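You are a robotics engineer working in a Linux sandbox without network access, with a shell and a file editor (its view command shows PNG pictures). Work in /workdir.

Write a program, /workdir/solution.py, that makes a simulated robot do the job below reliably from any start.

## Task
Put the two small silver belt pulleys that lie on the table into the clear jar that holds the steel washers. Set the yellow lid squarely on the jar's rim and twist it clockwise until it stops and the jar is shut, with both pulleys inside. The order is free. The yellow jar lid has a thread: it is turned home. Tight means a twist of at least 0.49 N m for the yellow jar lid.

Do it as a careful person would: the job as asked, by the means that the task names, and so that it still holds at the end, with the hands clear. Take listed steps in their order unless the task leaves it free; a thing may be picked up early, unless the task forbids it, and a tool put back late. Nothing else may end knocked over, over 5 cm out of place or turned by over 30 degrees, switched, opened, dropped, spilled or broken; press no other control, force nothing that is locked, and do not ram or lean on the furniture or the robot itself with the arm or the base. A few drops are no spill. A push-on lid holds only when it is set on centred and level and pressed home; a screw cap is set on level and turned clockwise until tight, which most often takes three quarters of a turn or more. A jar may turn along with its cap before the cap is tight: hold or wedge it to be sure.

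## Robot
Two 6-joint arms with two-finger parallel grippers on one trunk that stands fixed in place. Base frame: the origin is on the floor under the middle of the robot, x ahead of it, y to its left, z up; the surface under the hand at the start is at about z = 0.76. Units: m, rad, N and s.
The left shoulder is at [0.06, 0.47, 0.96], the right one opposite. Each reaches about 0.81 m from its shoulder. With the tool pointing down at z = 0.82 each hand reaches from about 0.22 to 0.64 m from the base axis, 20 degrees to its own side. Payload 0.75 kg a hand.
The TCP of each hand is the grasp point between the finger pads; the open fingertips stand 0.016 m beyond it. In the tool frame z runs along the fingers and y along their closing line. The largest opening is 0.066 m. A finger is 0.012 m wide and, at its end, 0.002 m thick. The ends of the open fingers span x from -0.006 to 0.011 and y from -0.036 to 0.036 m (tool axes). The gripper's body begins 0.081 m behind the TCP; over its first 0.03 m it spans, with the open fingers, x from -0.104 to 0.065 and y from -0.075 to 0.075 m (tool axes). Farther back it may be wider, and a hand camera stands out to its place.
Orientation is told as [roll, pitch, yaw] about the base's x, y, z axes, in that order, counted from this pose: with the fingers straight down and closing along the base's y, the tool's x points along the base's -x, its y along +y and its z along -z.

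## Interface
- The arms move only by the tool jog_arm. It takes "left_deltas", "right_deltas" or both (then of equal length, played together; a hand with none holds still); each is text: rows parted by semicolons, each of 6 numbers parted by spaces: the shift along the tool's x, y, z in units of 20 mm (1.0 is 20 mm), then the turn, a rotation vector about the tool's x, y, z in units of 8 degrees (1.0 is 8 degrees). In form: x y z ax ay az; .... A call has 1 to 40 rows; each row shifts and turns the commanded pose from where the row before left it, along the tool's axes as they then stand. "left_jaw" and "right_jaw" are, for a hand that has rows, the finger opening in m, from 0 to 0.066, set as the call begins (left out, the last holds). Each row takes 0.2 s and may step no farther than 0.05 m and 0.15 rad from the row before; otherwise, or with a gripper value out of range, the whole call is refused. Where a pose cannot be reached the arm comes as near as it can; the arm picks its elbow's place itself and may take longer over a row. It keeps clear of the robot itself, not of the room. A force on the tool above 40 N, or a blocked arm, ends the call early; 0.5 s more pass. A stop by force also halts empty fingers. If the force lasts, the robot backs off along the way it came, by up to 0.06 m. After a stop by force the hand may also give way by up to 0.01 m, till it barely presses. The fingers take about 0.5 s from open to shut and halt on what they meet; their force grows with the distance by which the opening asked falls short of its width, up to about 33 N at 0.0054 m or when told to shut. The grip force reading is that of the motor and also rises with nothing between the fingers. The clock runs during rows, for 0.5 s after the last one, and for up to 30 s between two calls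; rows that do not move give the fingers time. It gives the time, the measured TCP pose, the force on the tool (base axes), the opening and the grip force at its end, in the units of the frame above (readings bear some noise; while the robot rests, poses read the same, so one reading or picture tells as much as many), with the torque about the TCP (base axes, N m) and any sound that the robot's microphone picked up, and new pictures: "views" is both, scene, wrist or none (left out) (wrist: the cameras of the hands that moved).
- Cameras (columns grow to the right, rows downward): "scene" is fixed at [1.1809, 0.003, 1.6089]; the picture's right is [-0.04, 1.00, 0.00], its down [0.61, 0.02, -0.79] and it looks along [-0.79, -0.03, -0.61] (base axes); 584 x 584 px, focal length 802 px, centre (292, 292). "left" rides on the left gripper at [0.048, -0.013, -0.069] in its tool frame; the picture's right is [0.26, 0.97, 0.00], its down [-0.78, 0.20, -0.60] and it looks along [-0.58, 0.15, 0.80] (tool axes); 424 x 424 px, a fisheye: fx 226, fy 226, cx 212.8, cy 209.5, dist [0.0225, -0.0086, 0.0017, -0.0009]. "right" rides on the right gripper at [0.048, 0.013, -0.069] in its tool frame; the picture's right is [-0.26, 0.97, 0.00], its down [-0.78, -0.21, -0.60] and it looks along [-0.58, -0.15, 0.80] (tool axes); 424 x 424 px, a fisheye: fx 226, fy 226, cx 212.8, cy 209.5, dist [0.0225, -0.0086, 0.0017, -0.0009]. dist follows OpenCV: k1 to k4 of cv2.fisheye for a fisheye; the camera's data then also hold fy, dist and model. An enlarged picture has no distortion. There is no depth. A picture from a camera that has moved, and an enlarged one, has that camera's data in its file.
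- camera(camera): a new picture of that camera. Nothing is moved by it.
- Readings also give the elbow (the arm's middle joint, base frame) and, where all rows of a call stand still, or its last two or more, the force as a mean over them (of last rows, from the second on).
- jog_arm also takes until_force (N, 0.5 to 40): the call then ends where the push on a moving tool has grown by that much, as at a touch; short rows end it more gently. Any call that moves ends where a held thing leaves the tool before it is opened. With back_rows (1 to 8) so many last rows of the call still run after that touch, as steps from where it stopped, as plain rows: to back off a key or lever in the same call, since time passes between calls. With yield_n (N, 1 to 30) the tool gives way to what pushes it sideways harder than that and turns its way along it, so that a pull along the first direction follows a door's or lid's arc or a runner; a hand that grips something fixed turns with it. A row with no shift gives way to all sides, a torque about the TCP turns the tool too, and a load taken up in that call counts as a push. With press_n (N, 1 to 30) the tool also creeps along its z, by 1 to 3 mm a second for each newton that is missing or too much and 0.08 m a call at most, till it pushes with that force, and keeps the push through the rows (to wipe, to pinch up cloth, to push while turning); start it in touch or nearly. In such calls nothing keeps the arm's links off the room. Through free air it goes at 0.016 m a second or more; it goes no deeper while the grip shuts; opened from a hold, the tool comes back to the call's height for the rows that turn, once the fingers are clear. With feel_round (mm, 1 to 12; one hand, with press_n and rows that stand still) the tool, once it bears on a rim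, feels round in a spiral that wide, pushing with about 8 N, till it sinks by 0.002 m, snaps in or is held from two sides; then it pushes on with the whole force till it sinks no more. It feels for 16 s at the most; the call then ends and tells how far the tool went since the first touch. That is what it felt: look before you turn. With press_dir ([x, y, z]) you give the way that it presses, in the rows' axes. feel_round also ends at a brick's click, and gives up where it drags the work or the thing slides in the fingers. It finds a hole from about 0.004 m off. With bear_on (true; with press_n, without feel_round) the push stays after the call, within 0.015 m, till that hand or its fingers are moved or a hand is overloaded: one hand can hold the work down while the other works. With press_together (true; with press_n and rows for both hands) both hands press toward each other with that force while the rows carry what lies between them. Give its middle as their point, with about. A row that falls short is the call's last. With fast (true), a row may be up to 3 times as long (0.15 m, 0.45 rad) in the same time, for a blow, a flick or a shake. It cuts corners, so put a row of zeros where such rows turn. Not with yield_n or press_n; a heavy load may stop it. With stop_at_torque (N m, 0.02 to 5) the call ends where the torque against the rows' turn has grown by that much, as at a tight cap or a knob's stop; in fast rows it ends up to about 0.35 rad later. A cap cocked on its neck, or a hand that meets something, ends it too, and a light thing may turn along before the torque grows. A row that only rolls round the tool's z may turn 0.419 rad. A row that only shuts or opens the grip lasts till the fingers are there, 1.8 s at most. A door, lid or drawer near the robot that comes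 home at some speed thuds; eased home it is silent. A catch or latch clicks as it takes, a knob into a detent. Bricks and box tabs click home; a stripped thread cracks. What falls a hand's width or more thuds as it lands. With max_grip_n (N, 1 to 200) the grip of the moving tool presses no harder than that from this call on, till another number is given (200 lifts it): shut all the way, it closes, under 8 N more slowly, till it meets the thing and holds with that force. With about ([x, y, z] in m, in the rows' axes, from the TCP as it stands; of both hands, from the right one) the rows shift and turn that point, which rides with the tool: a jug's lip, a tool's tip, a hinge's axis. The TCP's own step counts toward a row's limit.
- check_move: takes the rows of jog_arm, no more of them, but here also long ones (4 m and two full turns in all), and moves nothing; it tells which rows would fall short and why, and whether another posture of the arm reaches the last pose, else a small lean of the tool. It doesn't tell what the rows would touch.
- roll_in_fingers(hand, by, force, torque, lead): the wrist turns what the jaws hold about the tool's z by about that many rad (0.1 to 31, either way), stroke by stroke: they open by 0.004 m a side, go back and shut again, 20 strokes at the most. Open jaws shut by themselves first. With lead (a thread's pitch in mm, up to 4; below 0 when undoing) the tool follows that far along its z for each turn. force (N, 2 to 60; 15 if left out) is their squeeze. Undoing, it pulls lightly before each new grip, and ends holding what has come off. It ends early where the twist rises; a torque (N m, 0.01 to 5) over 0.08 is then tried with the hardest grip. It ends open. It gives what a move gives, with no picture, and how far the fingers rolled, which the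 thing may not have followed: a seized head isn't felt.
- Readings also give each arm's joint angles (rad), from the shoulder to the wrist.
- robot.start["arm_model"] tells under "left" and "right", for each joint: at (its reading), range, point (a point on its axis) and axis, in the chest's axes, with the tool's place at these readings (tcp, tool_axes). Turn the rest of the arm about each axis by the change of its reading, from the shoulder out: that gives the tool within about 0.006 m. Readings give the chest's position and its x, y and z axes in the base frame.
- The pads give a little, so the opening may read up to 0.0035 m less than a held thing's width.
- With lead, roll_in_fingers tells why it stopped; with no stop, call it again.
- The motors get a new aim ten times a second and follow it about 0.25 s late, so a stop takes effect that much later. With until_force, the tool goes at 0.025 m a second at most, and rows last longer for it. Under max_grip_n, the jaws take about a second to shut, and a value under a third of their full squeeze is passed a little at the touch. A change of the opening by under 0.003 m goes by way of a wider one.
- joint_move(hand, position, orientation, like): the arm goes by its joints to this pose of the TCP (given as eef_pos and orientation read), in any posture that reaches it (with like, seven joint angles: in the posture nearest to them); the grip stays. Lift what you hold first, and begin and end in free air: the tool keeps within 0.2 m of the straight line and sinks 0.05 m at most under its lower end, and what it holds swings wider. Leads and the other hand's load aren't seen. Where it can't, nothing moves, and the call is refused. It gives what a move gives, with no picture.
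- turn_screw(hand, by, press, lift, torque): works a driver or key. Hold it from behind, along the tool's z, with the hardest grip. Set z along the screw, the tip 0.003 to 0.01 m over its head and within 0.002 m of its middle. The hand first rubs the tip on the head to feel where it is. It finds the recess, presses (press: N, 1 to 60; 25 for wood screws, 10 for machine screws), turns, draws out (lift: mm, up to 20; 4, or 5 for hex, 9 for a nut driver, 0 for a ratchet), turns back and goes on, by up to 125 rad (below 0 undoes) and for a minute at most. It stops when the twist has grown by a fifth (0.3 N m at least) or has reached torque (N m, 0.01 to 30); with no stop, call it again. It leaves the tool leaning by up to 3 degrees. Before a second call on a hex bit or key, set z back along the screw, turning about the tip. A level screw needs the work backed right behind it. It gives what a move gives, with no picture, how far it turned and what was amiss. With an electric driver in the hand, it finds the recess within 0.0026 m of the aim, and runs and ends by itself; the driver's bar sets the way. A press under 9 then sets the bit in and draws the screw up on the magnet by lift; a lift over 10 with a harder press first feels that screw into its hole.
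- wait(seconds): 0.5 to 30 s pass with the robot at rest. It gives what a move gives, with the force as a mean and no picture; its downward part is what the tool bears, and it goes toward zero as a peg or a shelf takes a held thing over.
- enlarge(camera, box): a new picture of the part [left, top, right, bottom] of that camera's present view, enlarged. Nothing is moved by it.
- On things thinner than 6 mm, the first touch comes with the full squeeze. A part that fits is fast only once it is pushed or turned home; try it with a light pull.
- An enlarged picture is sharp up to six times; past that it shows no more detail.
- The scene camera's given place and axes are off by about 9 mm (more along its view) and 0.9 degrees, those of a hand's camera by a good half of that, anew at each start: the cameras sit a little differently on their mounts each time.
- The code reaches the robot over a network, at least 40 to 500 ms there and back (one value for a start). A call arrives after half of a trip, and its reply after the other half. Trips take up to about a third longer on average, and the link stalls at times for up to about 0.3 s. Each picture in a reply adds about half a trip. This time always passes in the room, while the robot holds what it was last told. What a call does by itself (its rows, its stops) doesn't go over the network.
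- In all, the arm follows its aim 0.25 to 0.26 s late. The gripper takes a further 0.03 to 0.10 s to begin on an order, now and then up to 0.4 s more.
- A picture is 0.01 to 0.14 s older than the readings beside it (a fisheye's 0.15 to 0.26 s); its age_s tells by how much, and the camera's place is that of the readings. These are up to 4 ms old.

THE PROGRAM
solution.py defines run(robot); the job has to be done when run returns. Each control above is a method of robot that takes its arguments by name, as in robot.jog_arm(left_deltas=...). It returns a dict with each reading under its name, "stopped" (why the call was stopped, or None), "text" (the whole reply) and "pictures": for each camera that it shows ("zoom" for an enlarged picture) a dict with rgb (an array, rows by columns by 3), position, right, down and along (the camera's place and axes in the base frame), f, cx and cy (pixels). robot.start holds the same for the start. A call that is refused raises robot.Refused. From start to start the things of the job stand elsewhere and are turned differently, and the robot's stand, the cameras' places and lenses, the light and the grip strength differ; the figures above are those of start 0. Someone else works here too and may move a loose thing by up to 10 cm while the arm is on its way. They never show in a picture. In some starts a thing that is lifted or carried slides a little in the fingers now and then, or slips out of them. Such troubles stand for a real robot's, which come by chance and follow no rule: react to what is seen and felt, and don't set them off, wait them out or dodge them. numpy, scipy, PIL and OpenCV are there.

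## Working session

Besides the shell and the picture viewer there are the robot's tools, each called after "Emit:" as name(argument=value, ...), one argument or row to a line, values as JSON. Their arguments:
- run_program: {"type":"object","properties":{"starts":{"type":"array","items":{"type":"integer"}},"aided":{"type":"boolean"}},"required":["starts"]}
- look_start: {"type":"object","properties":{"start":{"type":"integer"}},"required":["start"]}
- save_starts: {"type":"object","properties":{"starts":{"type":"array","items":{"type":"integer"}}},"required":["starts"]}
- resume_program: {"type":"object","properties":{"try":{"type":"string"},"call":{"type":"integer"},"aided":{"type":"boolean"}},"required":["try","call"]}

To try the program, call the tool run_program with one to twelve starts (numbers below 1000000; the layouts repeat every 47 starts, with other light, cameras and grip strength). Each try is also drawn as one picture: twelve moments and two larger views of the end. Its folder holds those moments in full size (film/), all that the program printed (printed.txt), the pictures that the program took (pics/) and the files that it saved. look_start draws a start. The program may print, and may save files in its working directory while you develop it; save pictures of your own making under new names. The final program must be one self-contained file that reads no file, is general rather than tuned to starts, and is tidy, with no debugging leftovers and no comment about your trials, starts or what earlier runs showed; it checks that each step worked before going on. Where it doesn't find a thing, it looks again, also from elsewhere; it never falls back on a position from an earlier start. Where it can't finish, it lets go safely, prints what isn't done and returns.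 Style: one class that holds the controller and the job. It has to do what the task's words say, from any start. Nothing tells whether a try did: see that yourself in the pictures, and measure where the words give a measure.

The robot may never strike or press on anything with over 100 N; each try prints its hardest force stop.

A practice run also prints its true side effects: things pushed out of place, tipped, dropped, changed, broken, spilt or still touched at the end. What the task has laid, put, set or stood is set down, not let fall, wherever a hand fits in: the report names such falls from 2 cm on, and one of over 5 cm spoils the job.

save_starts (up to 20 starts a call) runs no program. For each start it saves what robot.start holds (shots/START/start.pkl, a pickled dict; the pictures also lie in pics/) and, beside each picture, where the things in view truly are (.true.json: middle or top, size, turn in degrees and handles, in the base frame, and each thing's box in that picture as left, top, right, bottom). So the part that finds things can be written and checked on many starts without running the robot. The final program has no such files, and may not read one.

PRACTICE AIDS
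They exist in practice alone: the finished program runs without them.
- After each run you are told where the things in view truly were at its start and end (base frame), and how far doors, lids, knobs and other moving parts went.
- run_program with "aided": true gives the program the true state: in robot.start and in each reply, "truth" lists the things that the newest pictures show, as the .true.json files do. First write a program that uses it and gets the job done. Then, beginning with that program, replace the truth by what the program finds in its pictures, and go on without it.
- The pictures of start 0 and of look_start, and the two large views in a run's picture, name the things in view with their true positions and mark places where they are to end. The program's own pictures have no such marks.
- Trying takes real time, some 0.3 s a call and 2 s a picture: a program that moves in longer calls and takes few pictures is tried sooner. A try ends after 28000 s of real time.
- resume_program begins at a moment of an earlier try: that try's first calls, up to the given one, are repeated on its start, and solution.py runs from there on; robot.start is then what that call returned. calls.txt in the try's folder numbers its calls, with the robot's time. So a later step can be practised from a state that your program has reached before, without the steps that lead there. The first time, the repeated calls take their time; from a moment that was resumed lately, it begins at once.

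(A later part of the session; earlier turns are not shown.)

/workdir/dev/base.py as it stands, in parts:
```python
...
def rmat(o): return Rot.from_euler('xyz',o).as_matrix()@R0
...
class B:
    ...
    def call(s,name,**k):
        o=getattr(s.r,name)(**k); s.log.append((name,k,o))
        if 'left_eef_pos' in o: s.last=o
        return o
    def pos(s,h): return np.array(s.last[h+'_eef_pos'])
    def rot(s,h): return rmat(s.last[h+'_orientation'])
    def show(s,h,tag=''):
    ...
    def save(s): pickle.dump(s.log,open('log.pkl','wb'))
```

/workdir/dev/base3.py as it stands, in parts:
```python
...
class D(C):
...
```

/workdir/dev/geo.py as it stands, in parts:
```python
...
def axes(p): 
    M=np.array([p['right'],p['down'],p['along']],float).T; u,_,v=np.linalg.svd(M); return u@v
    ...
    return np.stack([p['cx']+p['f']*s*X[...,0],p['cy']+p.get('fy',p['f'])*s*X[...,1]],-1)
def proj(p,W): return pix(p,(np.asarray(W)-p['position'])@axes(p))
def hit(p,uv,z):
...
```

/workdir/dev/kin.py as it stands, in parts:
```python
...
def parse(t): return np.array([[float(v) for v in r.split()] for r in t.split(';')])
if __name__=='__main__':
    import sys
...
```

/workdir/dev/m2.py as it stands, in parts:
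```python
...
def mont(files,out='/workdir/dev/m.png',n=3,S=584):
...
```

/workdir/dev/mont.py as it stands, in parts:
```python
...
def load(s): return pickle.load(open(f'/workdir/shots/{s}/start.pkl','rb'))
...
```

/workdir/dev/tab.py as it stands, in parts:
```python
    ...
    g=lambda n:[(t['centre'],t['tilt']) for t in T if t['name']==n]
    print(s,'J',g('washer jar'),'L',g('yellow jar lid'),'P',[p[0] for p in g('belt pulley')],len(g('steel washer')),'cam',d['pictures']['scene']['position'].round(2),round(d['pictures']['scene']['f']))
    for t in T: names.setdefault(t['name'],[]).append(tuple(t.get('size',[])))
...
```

View /workdir/dev/m.png

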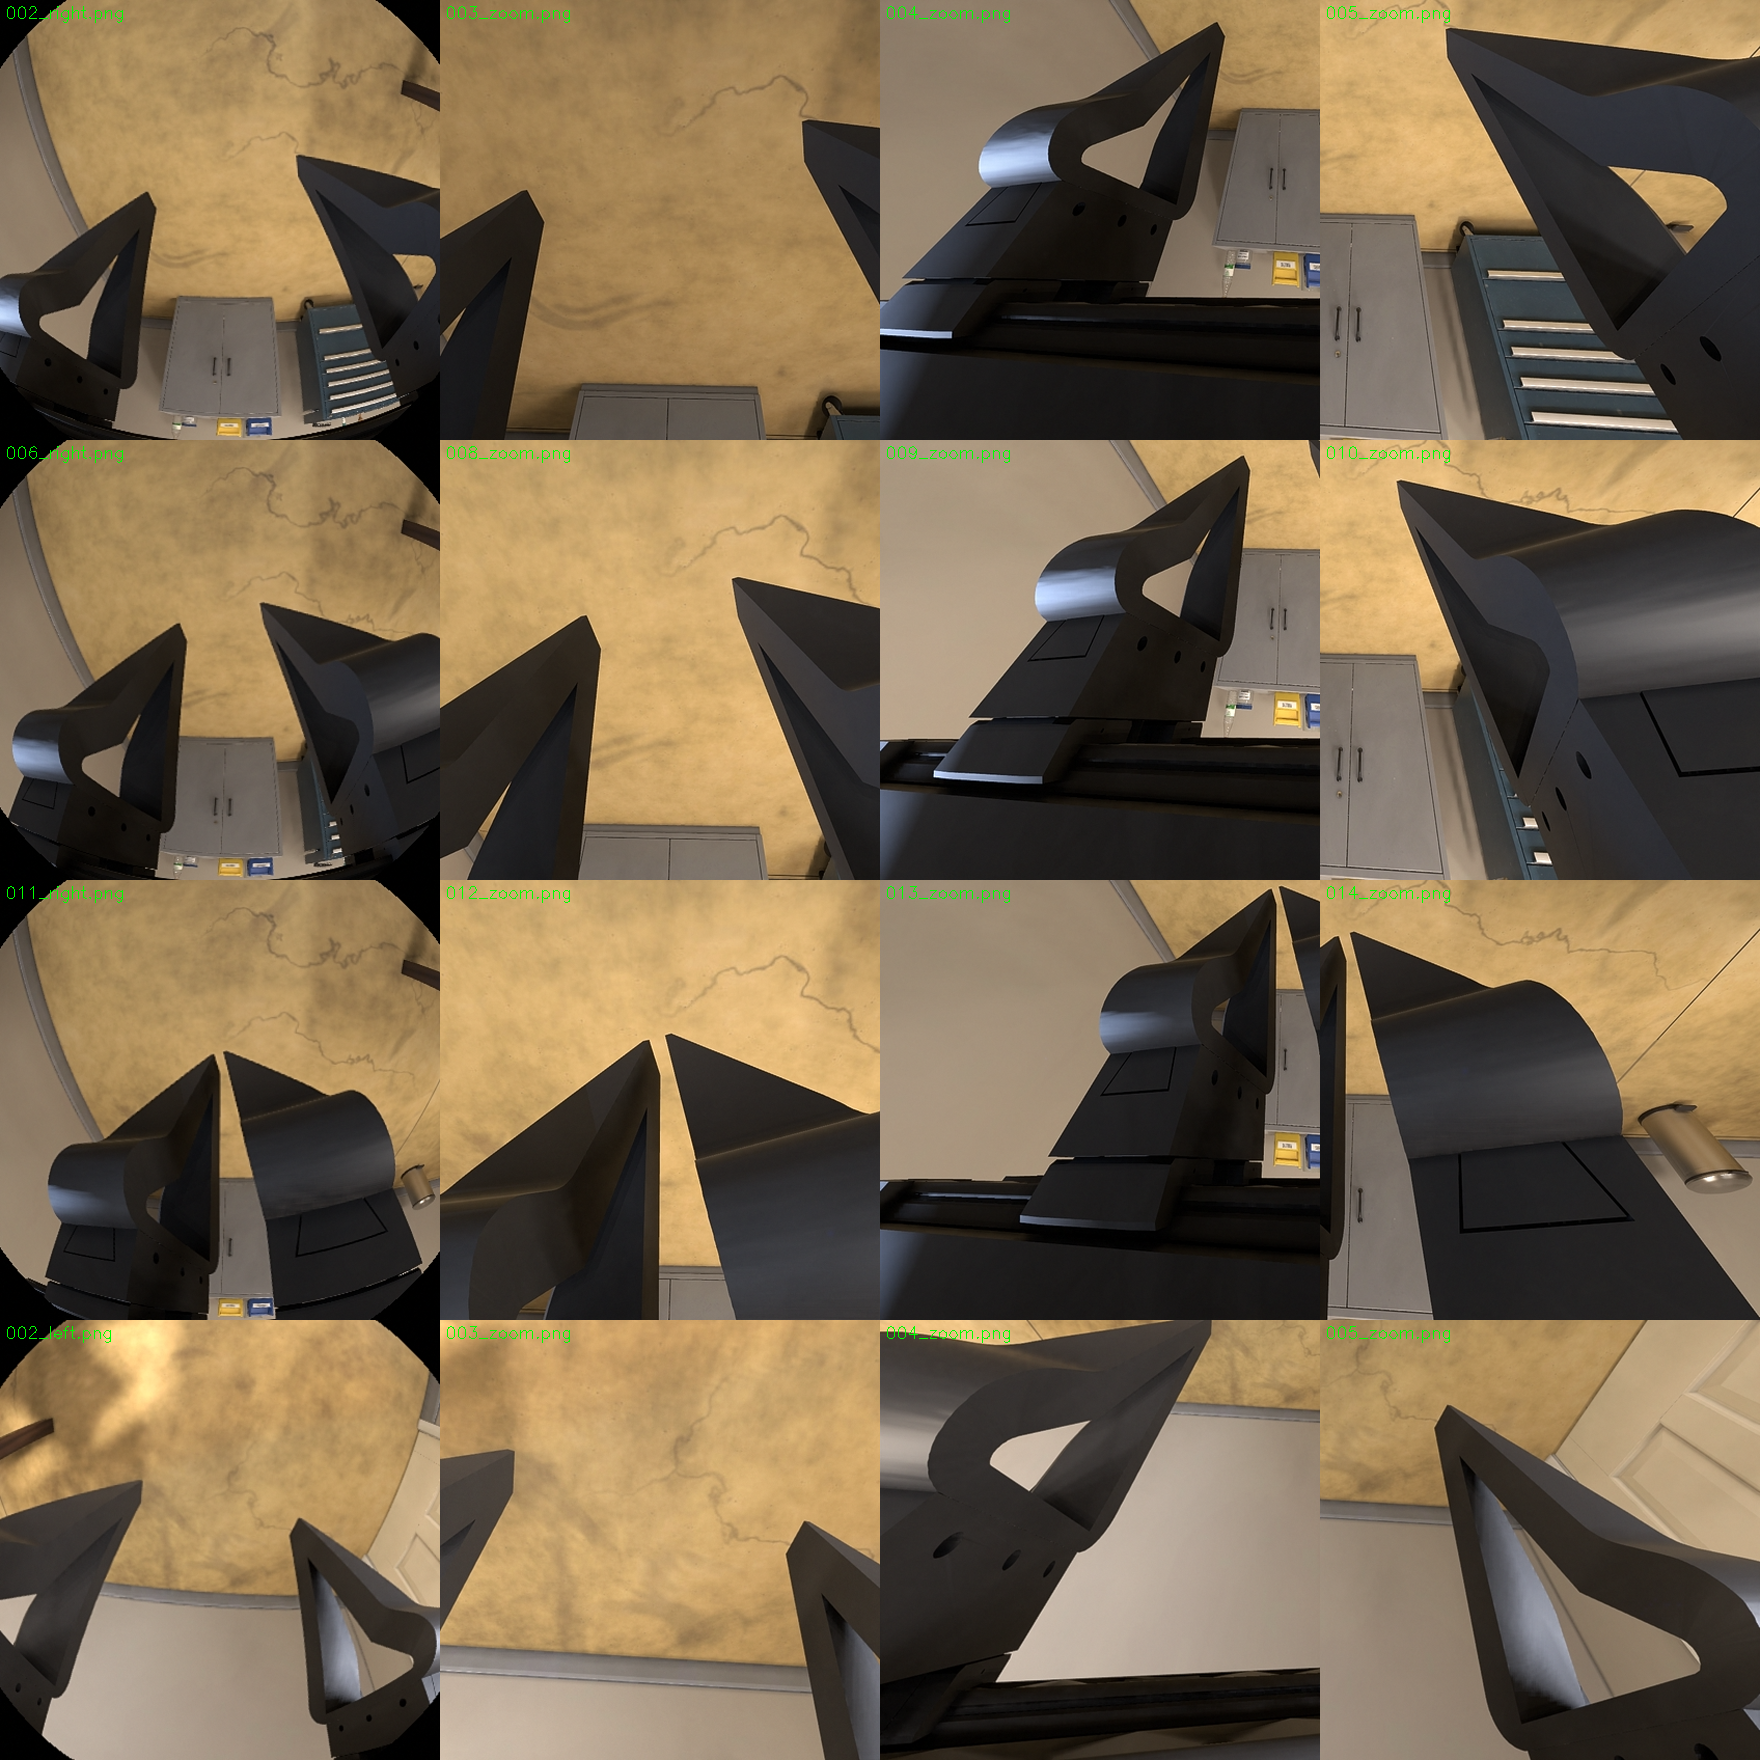

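```bash
cd /workdir/dev; cat > fing.py <<'E'
from base import *; from geo import *; from mont import load
from scipy.optimize import least_squares
from scipy.ndimage import map_coordinates, gaussian_filter1d
np.set_printoptions(precision=2,suppress=True,linewidth=200)
NOM={}
for h in ('left','right'):
    ps=[];Rs=[]
    for s in range(60):
        d=load(s);p=d['pictures'][h];R=rmat(d[h+'_orientation']);ps.append(R.T@(p['position']-d[h+'_eef_pos']));Rs.append(R.T@axes(p))
    NOM[h]=(np.mean(ps,0),Rot.from_matrix(Rs).mean().as_matrix())
def edge_search(img,uv,n,w,sign=0):
    t=np.arange(-w,w+.01,.25); P=uv[:,None]+t[None,:,None]*n[:,None]
    V=cv2.remap(img.astype(np.float32),P[...,0].astype(np.float32),P[...,1].astype(np.float32),cv2.INTER_CUBIC,borderMode=cv2.BORDER_REPLICATE)
    G=np.linalg.norm(gaussian_filter1d(V,3,axis=1,order=1),axis=2)*4
    i=G.argmax(1); return P[np.arange(len(i)),i],G.max(1),(i>0)&(i<len(t)-1)
SEG=[(0,1,0.04,0.7,14),(2,3,0.2,0.8,5),(3,4,0.04,0.9,16)]
def pts(M,o):
    A=[];D=[]
    for sg in (-1,1):
        for a,b,t0,t1,n in SEG:
            t=np.linspace(t0,t1,n)[:,None]; A.append((M[a]+t*(M[b]-M[a])+[0,o/2,0])*[1,sg,1]); D.append(np.tile((M[b]-M[a])*[1,sg,1],(n,1)))
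    return np.vstack(A),np.vstack(D)
def cam(h,m): return NOM[h][0]+m[:3],Rot.from_rotvec(m[3:]).as_matrix()@NOM[h][1]
def prj(p,h,m,M,o):
    c,R=cam(h,m); A,D=pts(M,o); u=pix(p,(A-c)@R); t=pix(p,(A+D*.01-c)@R)-u; t/=np.linalg.norm(t,axis=1)[:,None]; return u,t[:,::-1]*[1,-1]
if __name__=='__main__':
    print({h:(v[0].tolist(),v[1].round(4).tolist()) for h,v in NOM.items()})
    runs=[('012_start3','right'),('012_start7','left'),('012_start4','right')]
    obs=[]
    for i,(r,h) in enumerate(runs):
        for n,k,o in pickle.load(open(f'../runs/{r}/log.pkl','rb'))[2:]:
            if n=='jog_arm':
                op=k[h+'_jaw']; R=rmat(o[h+'_orientation']); p=o['pictures'][h]; print(h,R.T@(p['position']-o[h+'_eef_pos'])*1000,Rot.from_matrix(R.T@axes(p)@NOM[h][1].T).as_rotvec()*1000)
            if op>0.01: obs.append((i,h,op,list(o['pictures'].values())[0]))
    p=obs[0][3]; c,R=NOM['right']
    lab=[((146,192),(300,155)),((50,272),(430,187)),((148,192),(297,156)),((155,208),(298,174)),((137,378),(381,360))]
    def f(x):
        M=x[:15].reshape(5,3); r=[]
        for P,l in zip(M,lab):
            for sg,u in zip((-1,1),l): r+=list(pix(p,((P+[0,.033,0])*[1,sg,1]-c-x[15:])@R)-np.array(u)*424/440)
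        return np.r_[r,(M[2]-[.006,0,.016])*1000,M[3,1]*1000,M[4,1]*1000,(M[0]-M[2]-[0,.002,0])*1000,x[15:]*30,(M[1,1]-.025)*100]
    x=least_squares(f,np.r_[.006,.002,.016,.012,.03,-.03,.006,0,.016,-.006,0,.016,-.015,0,-.06,0,0,0]).x; print(x*1000)
    M=x[:15].reshape(5,3); ms=np.zeros((3,6)); ms[0,:3]=x[15:]
    for i in (1,2):
        _,h,op,p=[o for o in obs if o[0]==i][0]; g=cv2.GaussianBlur(p['rgb'].astype(np.float32).mean(2),(0,0),1.5); gy,gx=np.gradient(g); best=-1
        for d in np.mgrid[-9:10,-9:10,-9:10].reshape(3,-1).T*.0012:
            u,n=prj(p,h,np.r_[d,0,0,0],M,op); u=np.clip(u.round().astype(int),0,423); s=np.sqrt(np.abs(gx[u[:,1],u[:,0]]*n[:,0]+gy[u[:,1],u[:,0]]*n[:,1])).sum()
            if s>best: best=s; ms[i,:3]=d
    print(ms*1000)
    for w in (8,6,4,3,2,2):
        E=[]
        for i,h,op,p in obs:
            u,n=prj(p,h,ms[i],M,op); e,g,ok=edge_search(p['rgb'],u,n,w); ok&=(g>5)&(u>4).all(1)&(u<419).all(1); E.append((e,ok))
        def f(x,rep=False):
            M=x[:15].reshape(5,3); ms=x[15:33].reshape(3,6); r=[]
            for (i,h,op,p),(e,ok) in zip(obs,E):
                u,n=prj(p,h,ms[i],M,op); u=u+(x[33:35] if 'model' in p else x[35:37]); r.append(((e-u)*n).sum(1)[ok])
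                if rep: print(i,op,'model' in p,ok.sum(),r[-1].std().round(2))
            return np.r_[np.concatenate(r),(ms[:,:3]/.003).ravel()*.3,(ms[:,3:]/.005).ravel()*.3,(M[0]-M[2])[[0,2]]*3000,(M[1,2]+.03)*3000,(M[4,2]+.06)*3000,x[33:]*.3]
        x=least_squares(f,np.r_[M.ravel(),ms.ravel(),0,0,0,0],loss='soft_l1',f_scale=.5,x_scale=np.r_[np.ones(33)*.001,1,1,1,1]).x; M=x[:15].reshape(5,3); ms=x[15:33].reshape(3,6)
    f(x,True); print(M*1000,ms*1000,x[33:],sep='\n'); np.save('M.npy',M)
    ims=[]
    for i,h,op,p in obs[:12]:
        im=p['rgb'][...,::-1].copy()
        for u in prj(p,h,ms[i],M,op)[0]:
            if abs(u).max()<1000: cv2.circle(im,tuple(u.round().astype(int).tolist()),1,(0,0,255),-1)
        ims.append(im)
    from m2 import mont; mont(ims,n=4,S=424)
E
python3 fing.py
```

```text
{'left': ([0.04771164320152642, -0.01266610611121414, -0.0682697384294713], [[0.2562, -0.7756, -0.5769], [0.9666, 0.2055, 0.153], [-0.0001, -0.5968, 0.8024]]), 'right': ([0.04788197125429337, 0.012562170545166213, -0.06929402196482458], [[-0.2561, -0.7755, -0.577], [0.9667, -0.2055, -0.1528], [-0.0001, -0.5969, 0.8023]])}
right [ 47.31  12.13 -69.49] [ 0.21 -0.75  0.01]
right [ 46.85  11.99 -69.49] [ 0.32  0.86 -1.11]
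right [ 46.83  12.09 -69.44] [0.83 0.9  0.23]
left [ 48.23 -12.28 -68.07] [ 0.48 -2.33  0.65]
left [ 47.96 -12.44 -68.13] [ 0.81 -1.26  1.05]
left [ 47.74 -12.47 -68.33] [ 1.06 -1.56  0.76]
right [ 48.84  12.36 -69.24] [ 2.05 -0.24 -0.59]
right [ 48.7   12.57 -69.22] [1.63 0.09 0.52]
right [ 48.81  12.71 -69.32] [ 2.27 -0.45  0.28]
[  6.13  -1.26  16.09   7.95  27.39 -23.39   6.    -2.32  16.    -1.86  -2.37  15.71 -24.92   3.89 -49.72  -3.81  -2.31   3.74]
[[-3.81 -2.31  3.74  0.    0.    0.  ]
 [-3.6   1.2   4.8   0.    0.    0.  ]
 [-3.6   0.    4.8   0.    0.    0.  ]]
0 0.066 True 70 0.2
0 0.066 False 45 0.1
0 0.066 False 35 0.05
0 0.066 False 35 0.13
0 0.035 True 69 0.17
0 0.035 False 63 0.14
0 0.035 False 40 0.11
0 0.035 False 34 0.1
1 0.066 True 70 0.15
1 0.066 False 40 0.16
1 0.066 False 21 0.06
1 0.066 False 35 0.09
1 0.035 True 70 0.14
1 0.035 False 60 0.11
1 0.035 False 48 0.07
1 0.035 False 35 0.1
2 0.066 True 70 0.15
2 0.066 False 40 0.15
2 0.066 False 35 0.12
2 0.066 False 35 0.16
2 0.035 True 70 0.16
2 0.035 False 60 0.1
2 0.035 False 41 0.19
2 0.035 False 35 0.15
[[  6.96   1.96  16.24]
 [ 15.8   22.37 -30.  ]
 [  6.96  -0.01  16.24]
 [ -2.77  -0.11  16.07]
 [-31.14   7.68 -60.  ]]
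[[ 0.48 -0.04 -2.83  4.62 -2.9   6.57]
 [ 0.46  0.4   1.87 -0.02 -4.36  0.59]
 [-0.96 -0.08  2.19  2.95 12.56 -5.46]]
[-0.5  -0.37 -0.26 -0.05]
```

View /workdir/dev/m.png

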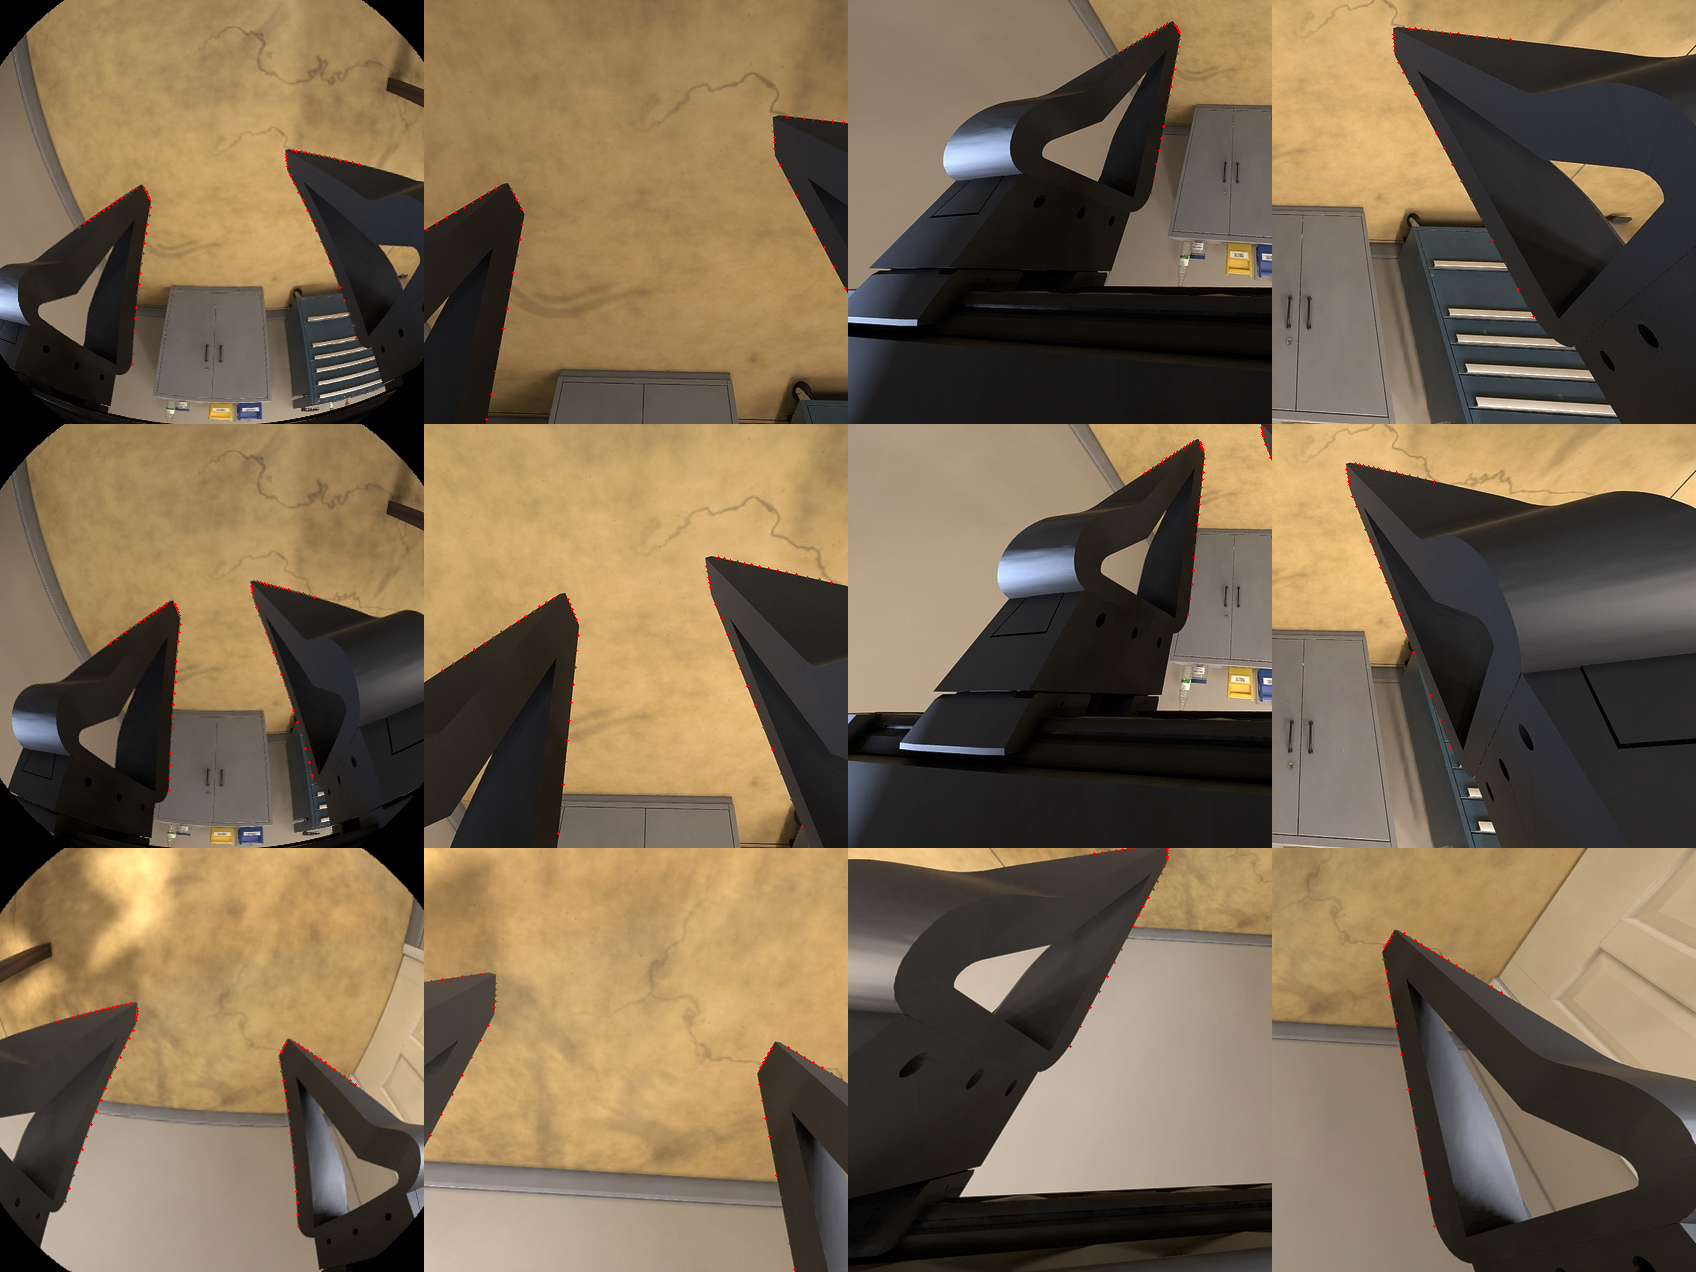

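```bash
cd /workdir && ls . dev runs && cat dev/base.py dev/base2.py dev/base3.py
```

```text
.:
dev
pics
runs
shots
solution.py
start0

dev:
M.npy
base.py
base2.py
base3.py
fing.py
geo.py
kin.py
m.png
m2.py
mont.py
tab.py

runs:
004_start4
005_start0
006_start0
006_start48
007_start0
008_start0
009_start0
010_start0
011_start0
012_start3
012_start4
012_start7
import pickle, numpy as np, cv2
from scipy.spatial.transform import Rotation as Rot
R0=np.diag([-1.,1,-1])
def rmat(o): return Rot.from_euler('xyz',o).as_matrix()@R0
def rpy(R): return Rot.from_matrix(R@R0).as_euler('xyz')
class B:
    def __init__(s,robot):
        s.r=robot; s.last=robot.start; s.log=[('start',{},robot.start)]
    def call(s,name,**k):
        o=getattr(s.r,name)(**k); s.log.append((name,k,o))
        if 'left_eef_pos' in o: s.last=o
        return o
    def pos(s,h): return np.array(s.last[h+'_eef_pos'])
    def rot(s,h): return rmat(s.last[h+'_orientation'])
    def show(s,h,tag=''):
        l=s.last
        print(len(s.log)-1,tag,'t',l['time'],l[h+'_eef_pos'],l[h+'_orientation'],'F',l[h+'_wrist_force'],'T',l[h+'_wrist_torque'],'o',l[h+'_opening'],l[h+'_gripper_force'],l['stopped'])
    def rows(s,h,p,R,step=0.03,ang=0.14):
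        p0,Rc=s.pos(h),s.rot(h)
        rv=Rot.from_matrix(Rc.T@R).as_rotvec(); d=np.array(p)-p0
        n=int(max(1,np.ceil(np.linalg.norm(d)/step),np.ceil(np.linalg.norm(rv)/ang)))
        out=[]
        for i in range(n):
            out.append(np.r_[Rc.T@d/n/0.02,np.degrees(rv/n)/8]); Rc=Rc@Rot.from_rotvec(rv/n).as_matrix()
        return out
    def jog(s,h,rows,jaw=None,**k):
        k[h+'_deltas']='; '.join(' '.join('%.5f'%v for v in r) for r in rows)
        if jaw is not None: k[h+'_jaw']=jaw
        return s.call('jog_arm',**k)
    def go(s,h,p,R=None,step=0.03,still=0,**k):
        if R is None: R=s.rot(h)
        o=s.jog(h,s.rows(h,p,R,step)+[np.zeros(6)]*still,**k); s.show(h,'go %s'%np.round(p,4)); return o
    def save(s): pickle.dump(s.log,open('log.pkl','wb'))
class Kin:
    def __init__(s,start,h):
        m=start['arm_model'][h]; s.idx=[0,1,3,4,5,6]
        s.at=np.array(m['at'])[s.idx]; s.pt=np.array(m['point'])[s.idx]+[0,0,0.96]; s.ax=np.array(m['axis'])[s.idx]
        s.ax/=np.linalg.norm(s.ax,axis=1)[:,None]
        s.p=np.array(m['tcp'])+[0,0,0.96]; s.R=Rot.from_matrix(np.array(m['tool_axes']).T).as_matrix()
    def fk(s,q,jac=False):
        R=np.eye(3);t=np.zeros(3);A=[];P=[]
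        for a,p,d in zip(s.ax,s.pt,q-s.at):
            A.append(R@a);P.append(R@p+t)
            r=Rot.from_rotvec(a*d).as_matrix(); t=t+R@(p-r@p); R=R@r
        p=R@s.p+t
        if jac: return p,R@s.R,np.array([np.r_[np.cross(a,p-c),a] for a,c in zip(A,P)]).T
        return p,R@s.R
    def ik(s,p,R,q):
        q=q.copy()
        for i in range(40):
            a,b,J=s.fk(q,True); e=np.r_[p-a,Rot.from_matrix(R@b.T).as_rotvec()]
            d=np.linalg.solve(J.T@J+1e-6*np.eye(6),J.T@e); q+=d*min(1,0.4/max(1e-9,np.abs(d).max()))
            if np.abs(e).max()<1e-7:break
        return q
class C(B):
    def __init__(s,robot):
        super().__init__(robot)
        s.K={h:Kin(robot.start,h) for h in ('left','right')}
        s.cmd={h:(s.pos(h),s.rot(h)) for h in s.K}
    def q(s,h): return np.array(s.last[h+'_joint angles'])[[0,1,3,4,5,6]]
    def jm(s,h,p,R,**k):
        s.call('joint_move',hand=h,position=[float(v) for v in p],orientation=[float(v) for v in rpy(R)],**k); s.cmd[h]=(np.array(p,float),R); s.show(h,'jm')
    def rows(s,h,p,R,step=0.03,ang=0.14):
        p0,Rc=s.cmd[h]; s.cmd[h]=(np.array(p,float),R)
        rv=Rot.from_matrix(Rc.T@R).as_rotvec(); d=np.array(p)-p0
        n=int(max(1,np.ceil(np.linalg.norm(d)/step),np.ceil(np.linalg.norm(rv)/ang)))
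        out=[]
        for i in range(n):
            out.append(np.r_[Rc.T@d/n/0.02,np.degrees(rv/n)/8]); Rc=Rc@Rot.from_rotvec(rv/n).as_matrix()
        return out
SH={'left':np.array([0.06,0.47,0.96]),'right':np.array([0.06,-0.47,0.96])}
def Rz(a): return Rot.from_rotvec([0,0,a]).as_matrix()
def Ry(a): return Rot.from_rotvec([0,a,0]).as_matrix()
def radial(h,p,tilt=0,spin=0):
    a=np.arctan2(p[1]-SH[h][1],p[0]-SH[h][0]); return Rz(a)@Ry(-tilt)@R0@Rz(spin)
class D(C):
    def __init__(s,robot):
        super().__init__(robot); s.off={h:np.zeros(6) for h in s.K}; s.aim=dict(s.cmd)
    def jm(s,h,p,R,**k):
        super().jm(h,p,R,**k); s.off[h]=np.zeros(6); s.aim[h]=(s.pos(h),s.rot(h))
    def mv(s,h,p,R=None,step=0.02,ang=0.1,still=0,meas=False,**k):
        K=s.K[h]; p0,Ra=(s.pos(h),s.rot(h)) if meas else s.aim[h]; p=np.array(p,float)
        if R is None: R=s.aim[h][1]
        rv=Rot.from_matrix(Ra.T@R).as_rotvec(); n=int(max(1,np.ceil(np.linalg.norm(p-p0)/step),np.ceil(np.linalg.norm(rv)/ang)))
        q=K.ik(p0,Ra,s.q(h)); held=s.q(h); rows=[]; off=s.off[h].copy()
        for i in range(1,n+1):
            pi=p0+(p-p0)*i/n; q=K.ik(pi,Ra@Rot.from_rotvec(rv*i/n).as_matrix(),q)
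            r=np.linalg.norm((pi-SH[h])[:2])
            hi=np.array([.003,-.002,.002,.003,.004,.003]); lo=np.array([-.003,-(.006+.077*r),-.015,-.003,-.004,-.003])
            up=q>held+0.001; dn=q<held-0.001
            off=np.where(up,hi,np.where(dn,lo,off)); held=np.where(up|dn,q,held)
            rows+=s.rows(h,*K.fk(q+off),step=0.049,ang=0.149)
        s.off[h]=off; s.aim[h]=(p,R)
        rows+=[np.zeros(6)]*still
        while len(rows)>40: s.jog(h,rows[:40]); rows=rows[40:]
        o=s.jog(h,rows,**k); s.show(h,'mv err %s'%np.round((s.pos(h)-p)*1000,1)); s.extra(o); return o
    def extra(s,o):
        t=[l for l in o['text'].split('\n') if not l.startswith(('time','left_','right_','chest')) and 'joints allow' not in l]
        if t: print('    ##',t)
    def tr(s,names=('yellow jar lid','washer jar','belt pulley')):
        o=s.call('camera',camera='scene'); T={}
        for t in o['truth']:
            if t['name'] in names: T.setdefault(t['name'],[]).append(t); print('      ',t['name'],t['centre'],'yaw',t['yaw'],'tilt',t['tilt'])
        return T
```

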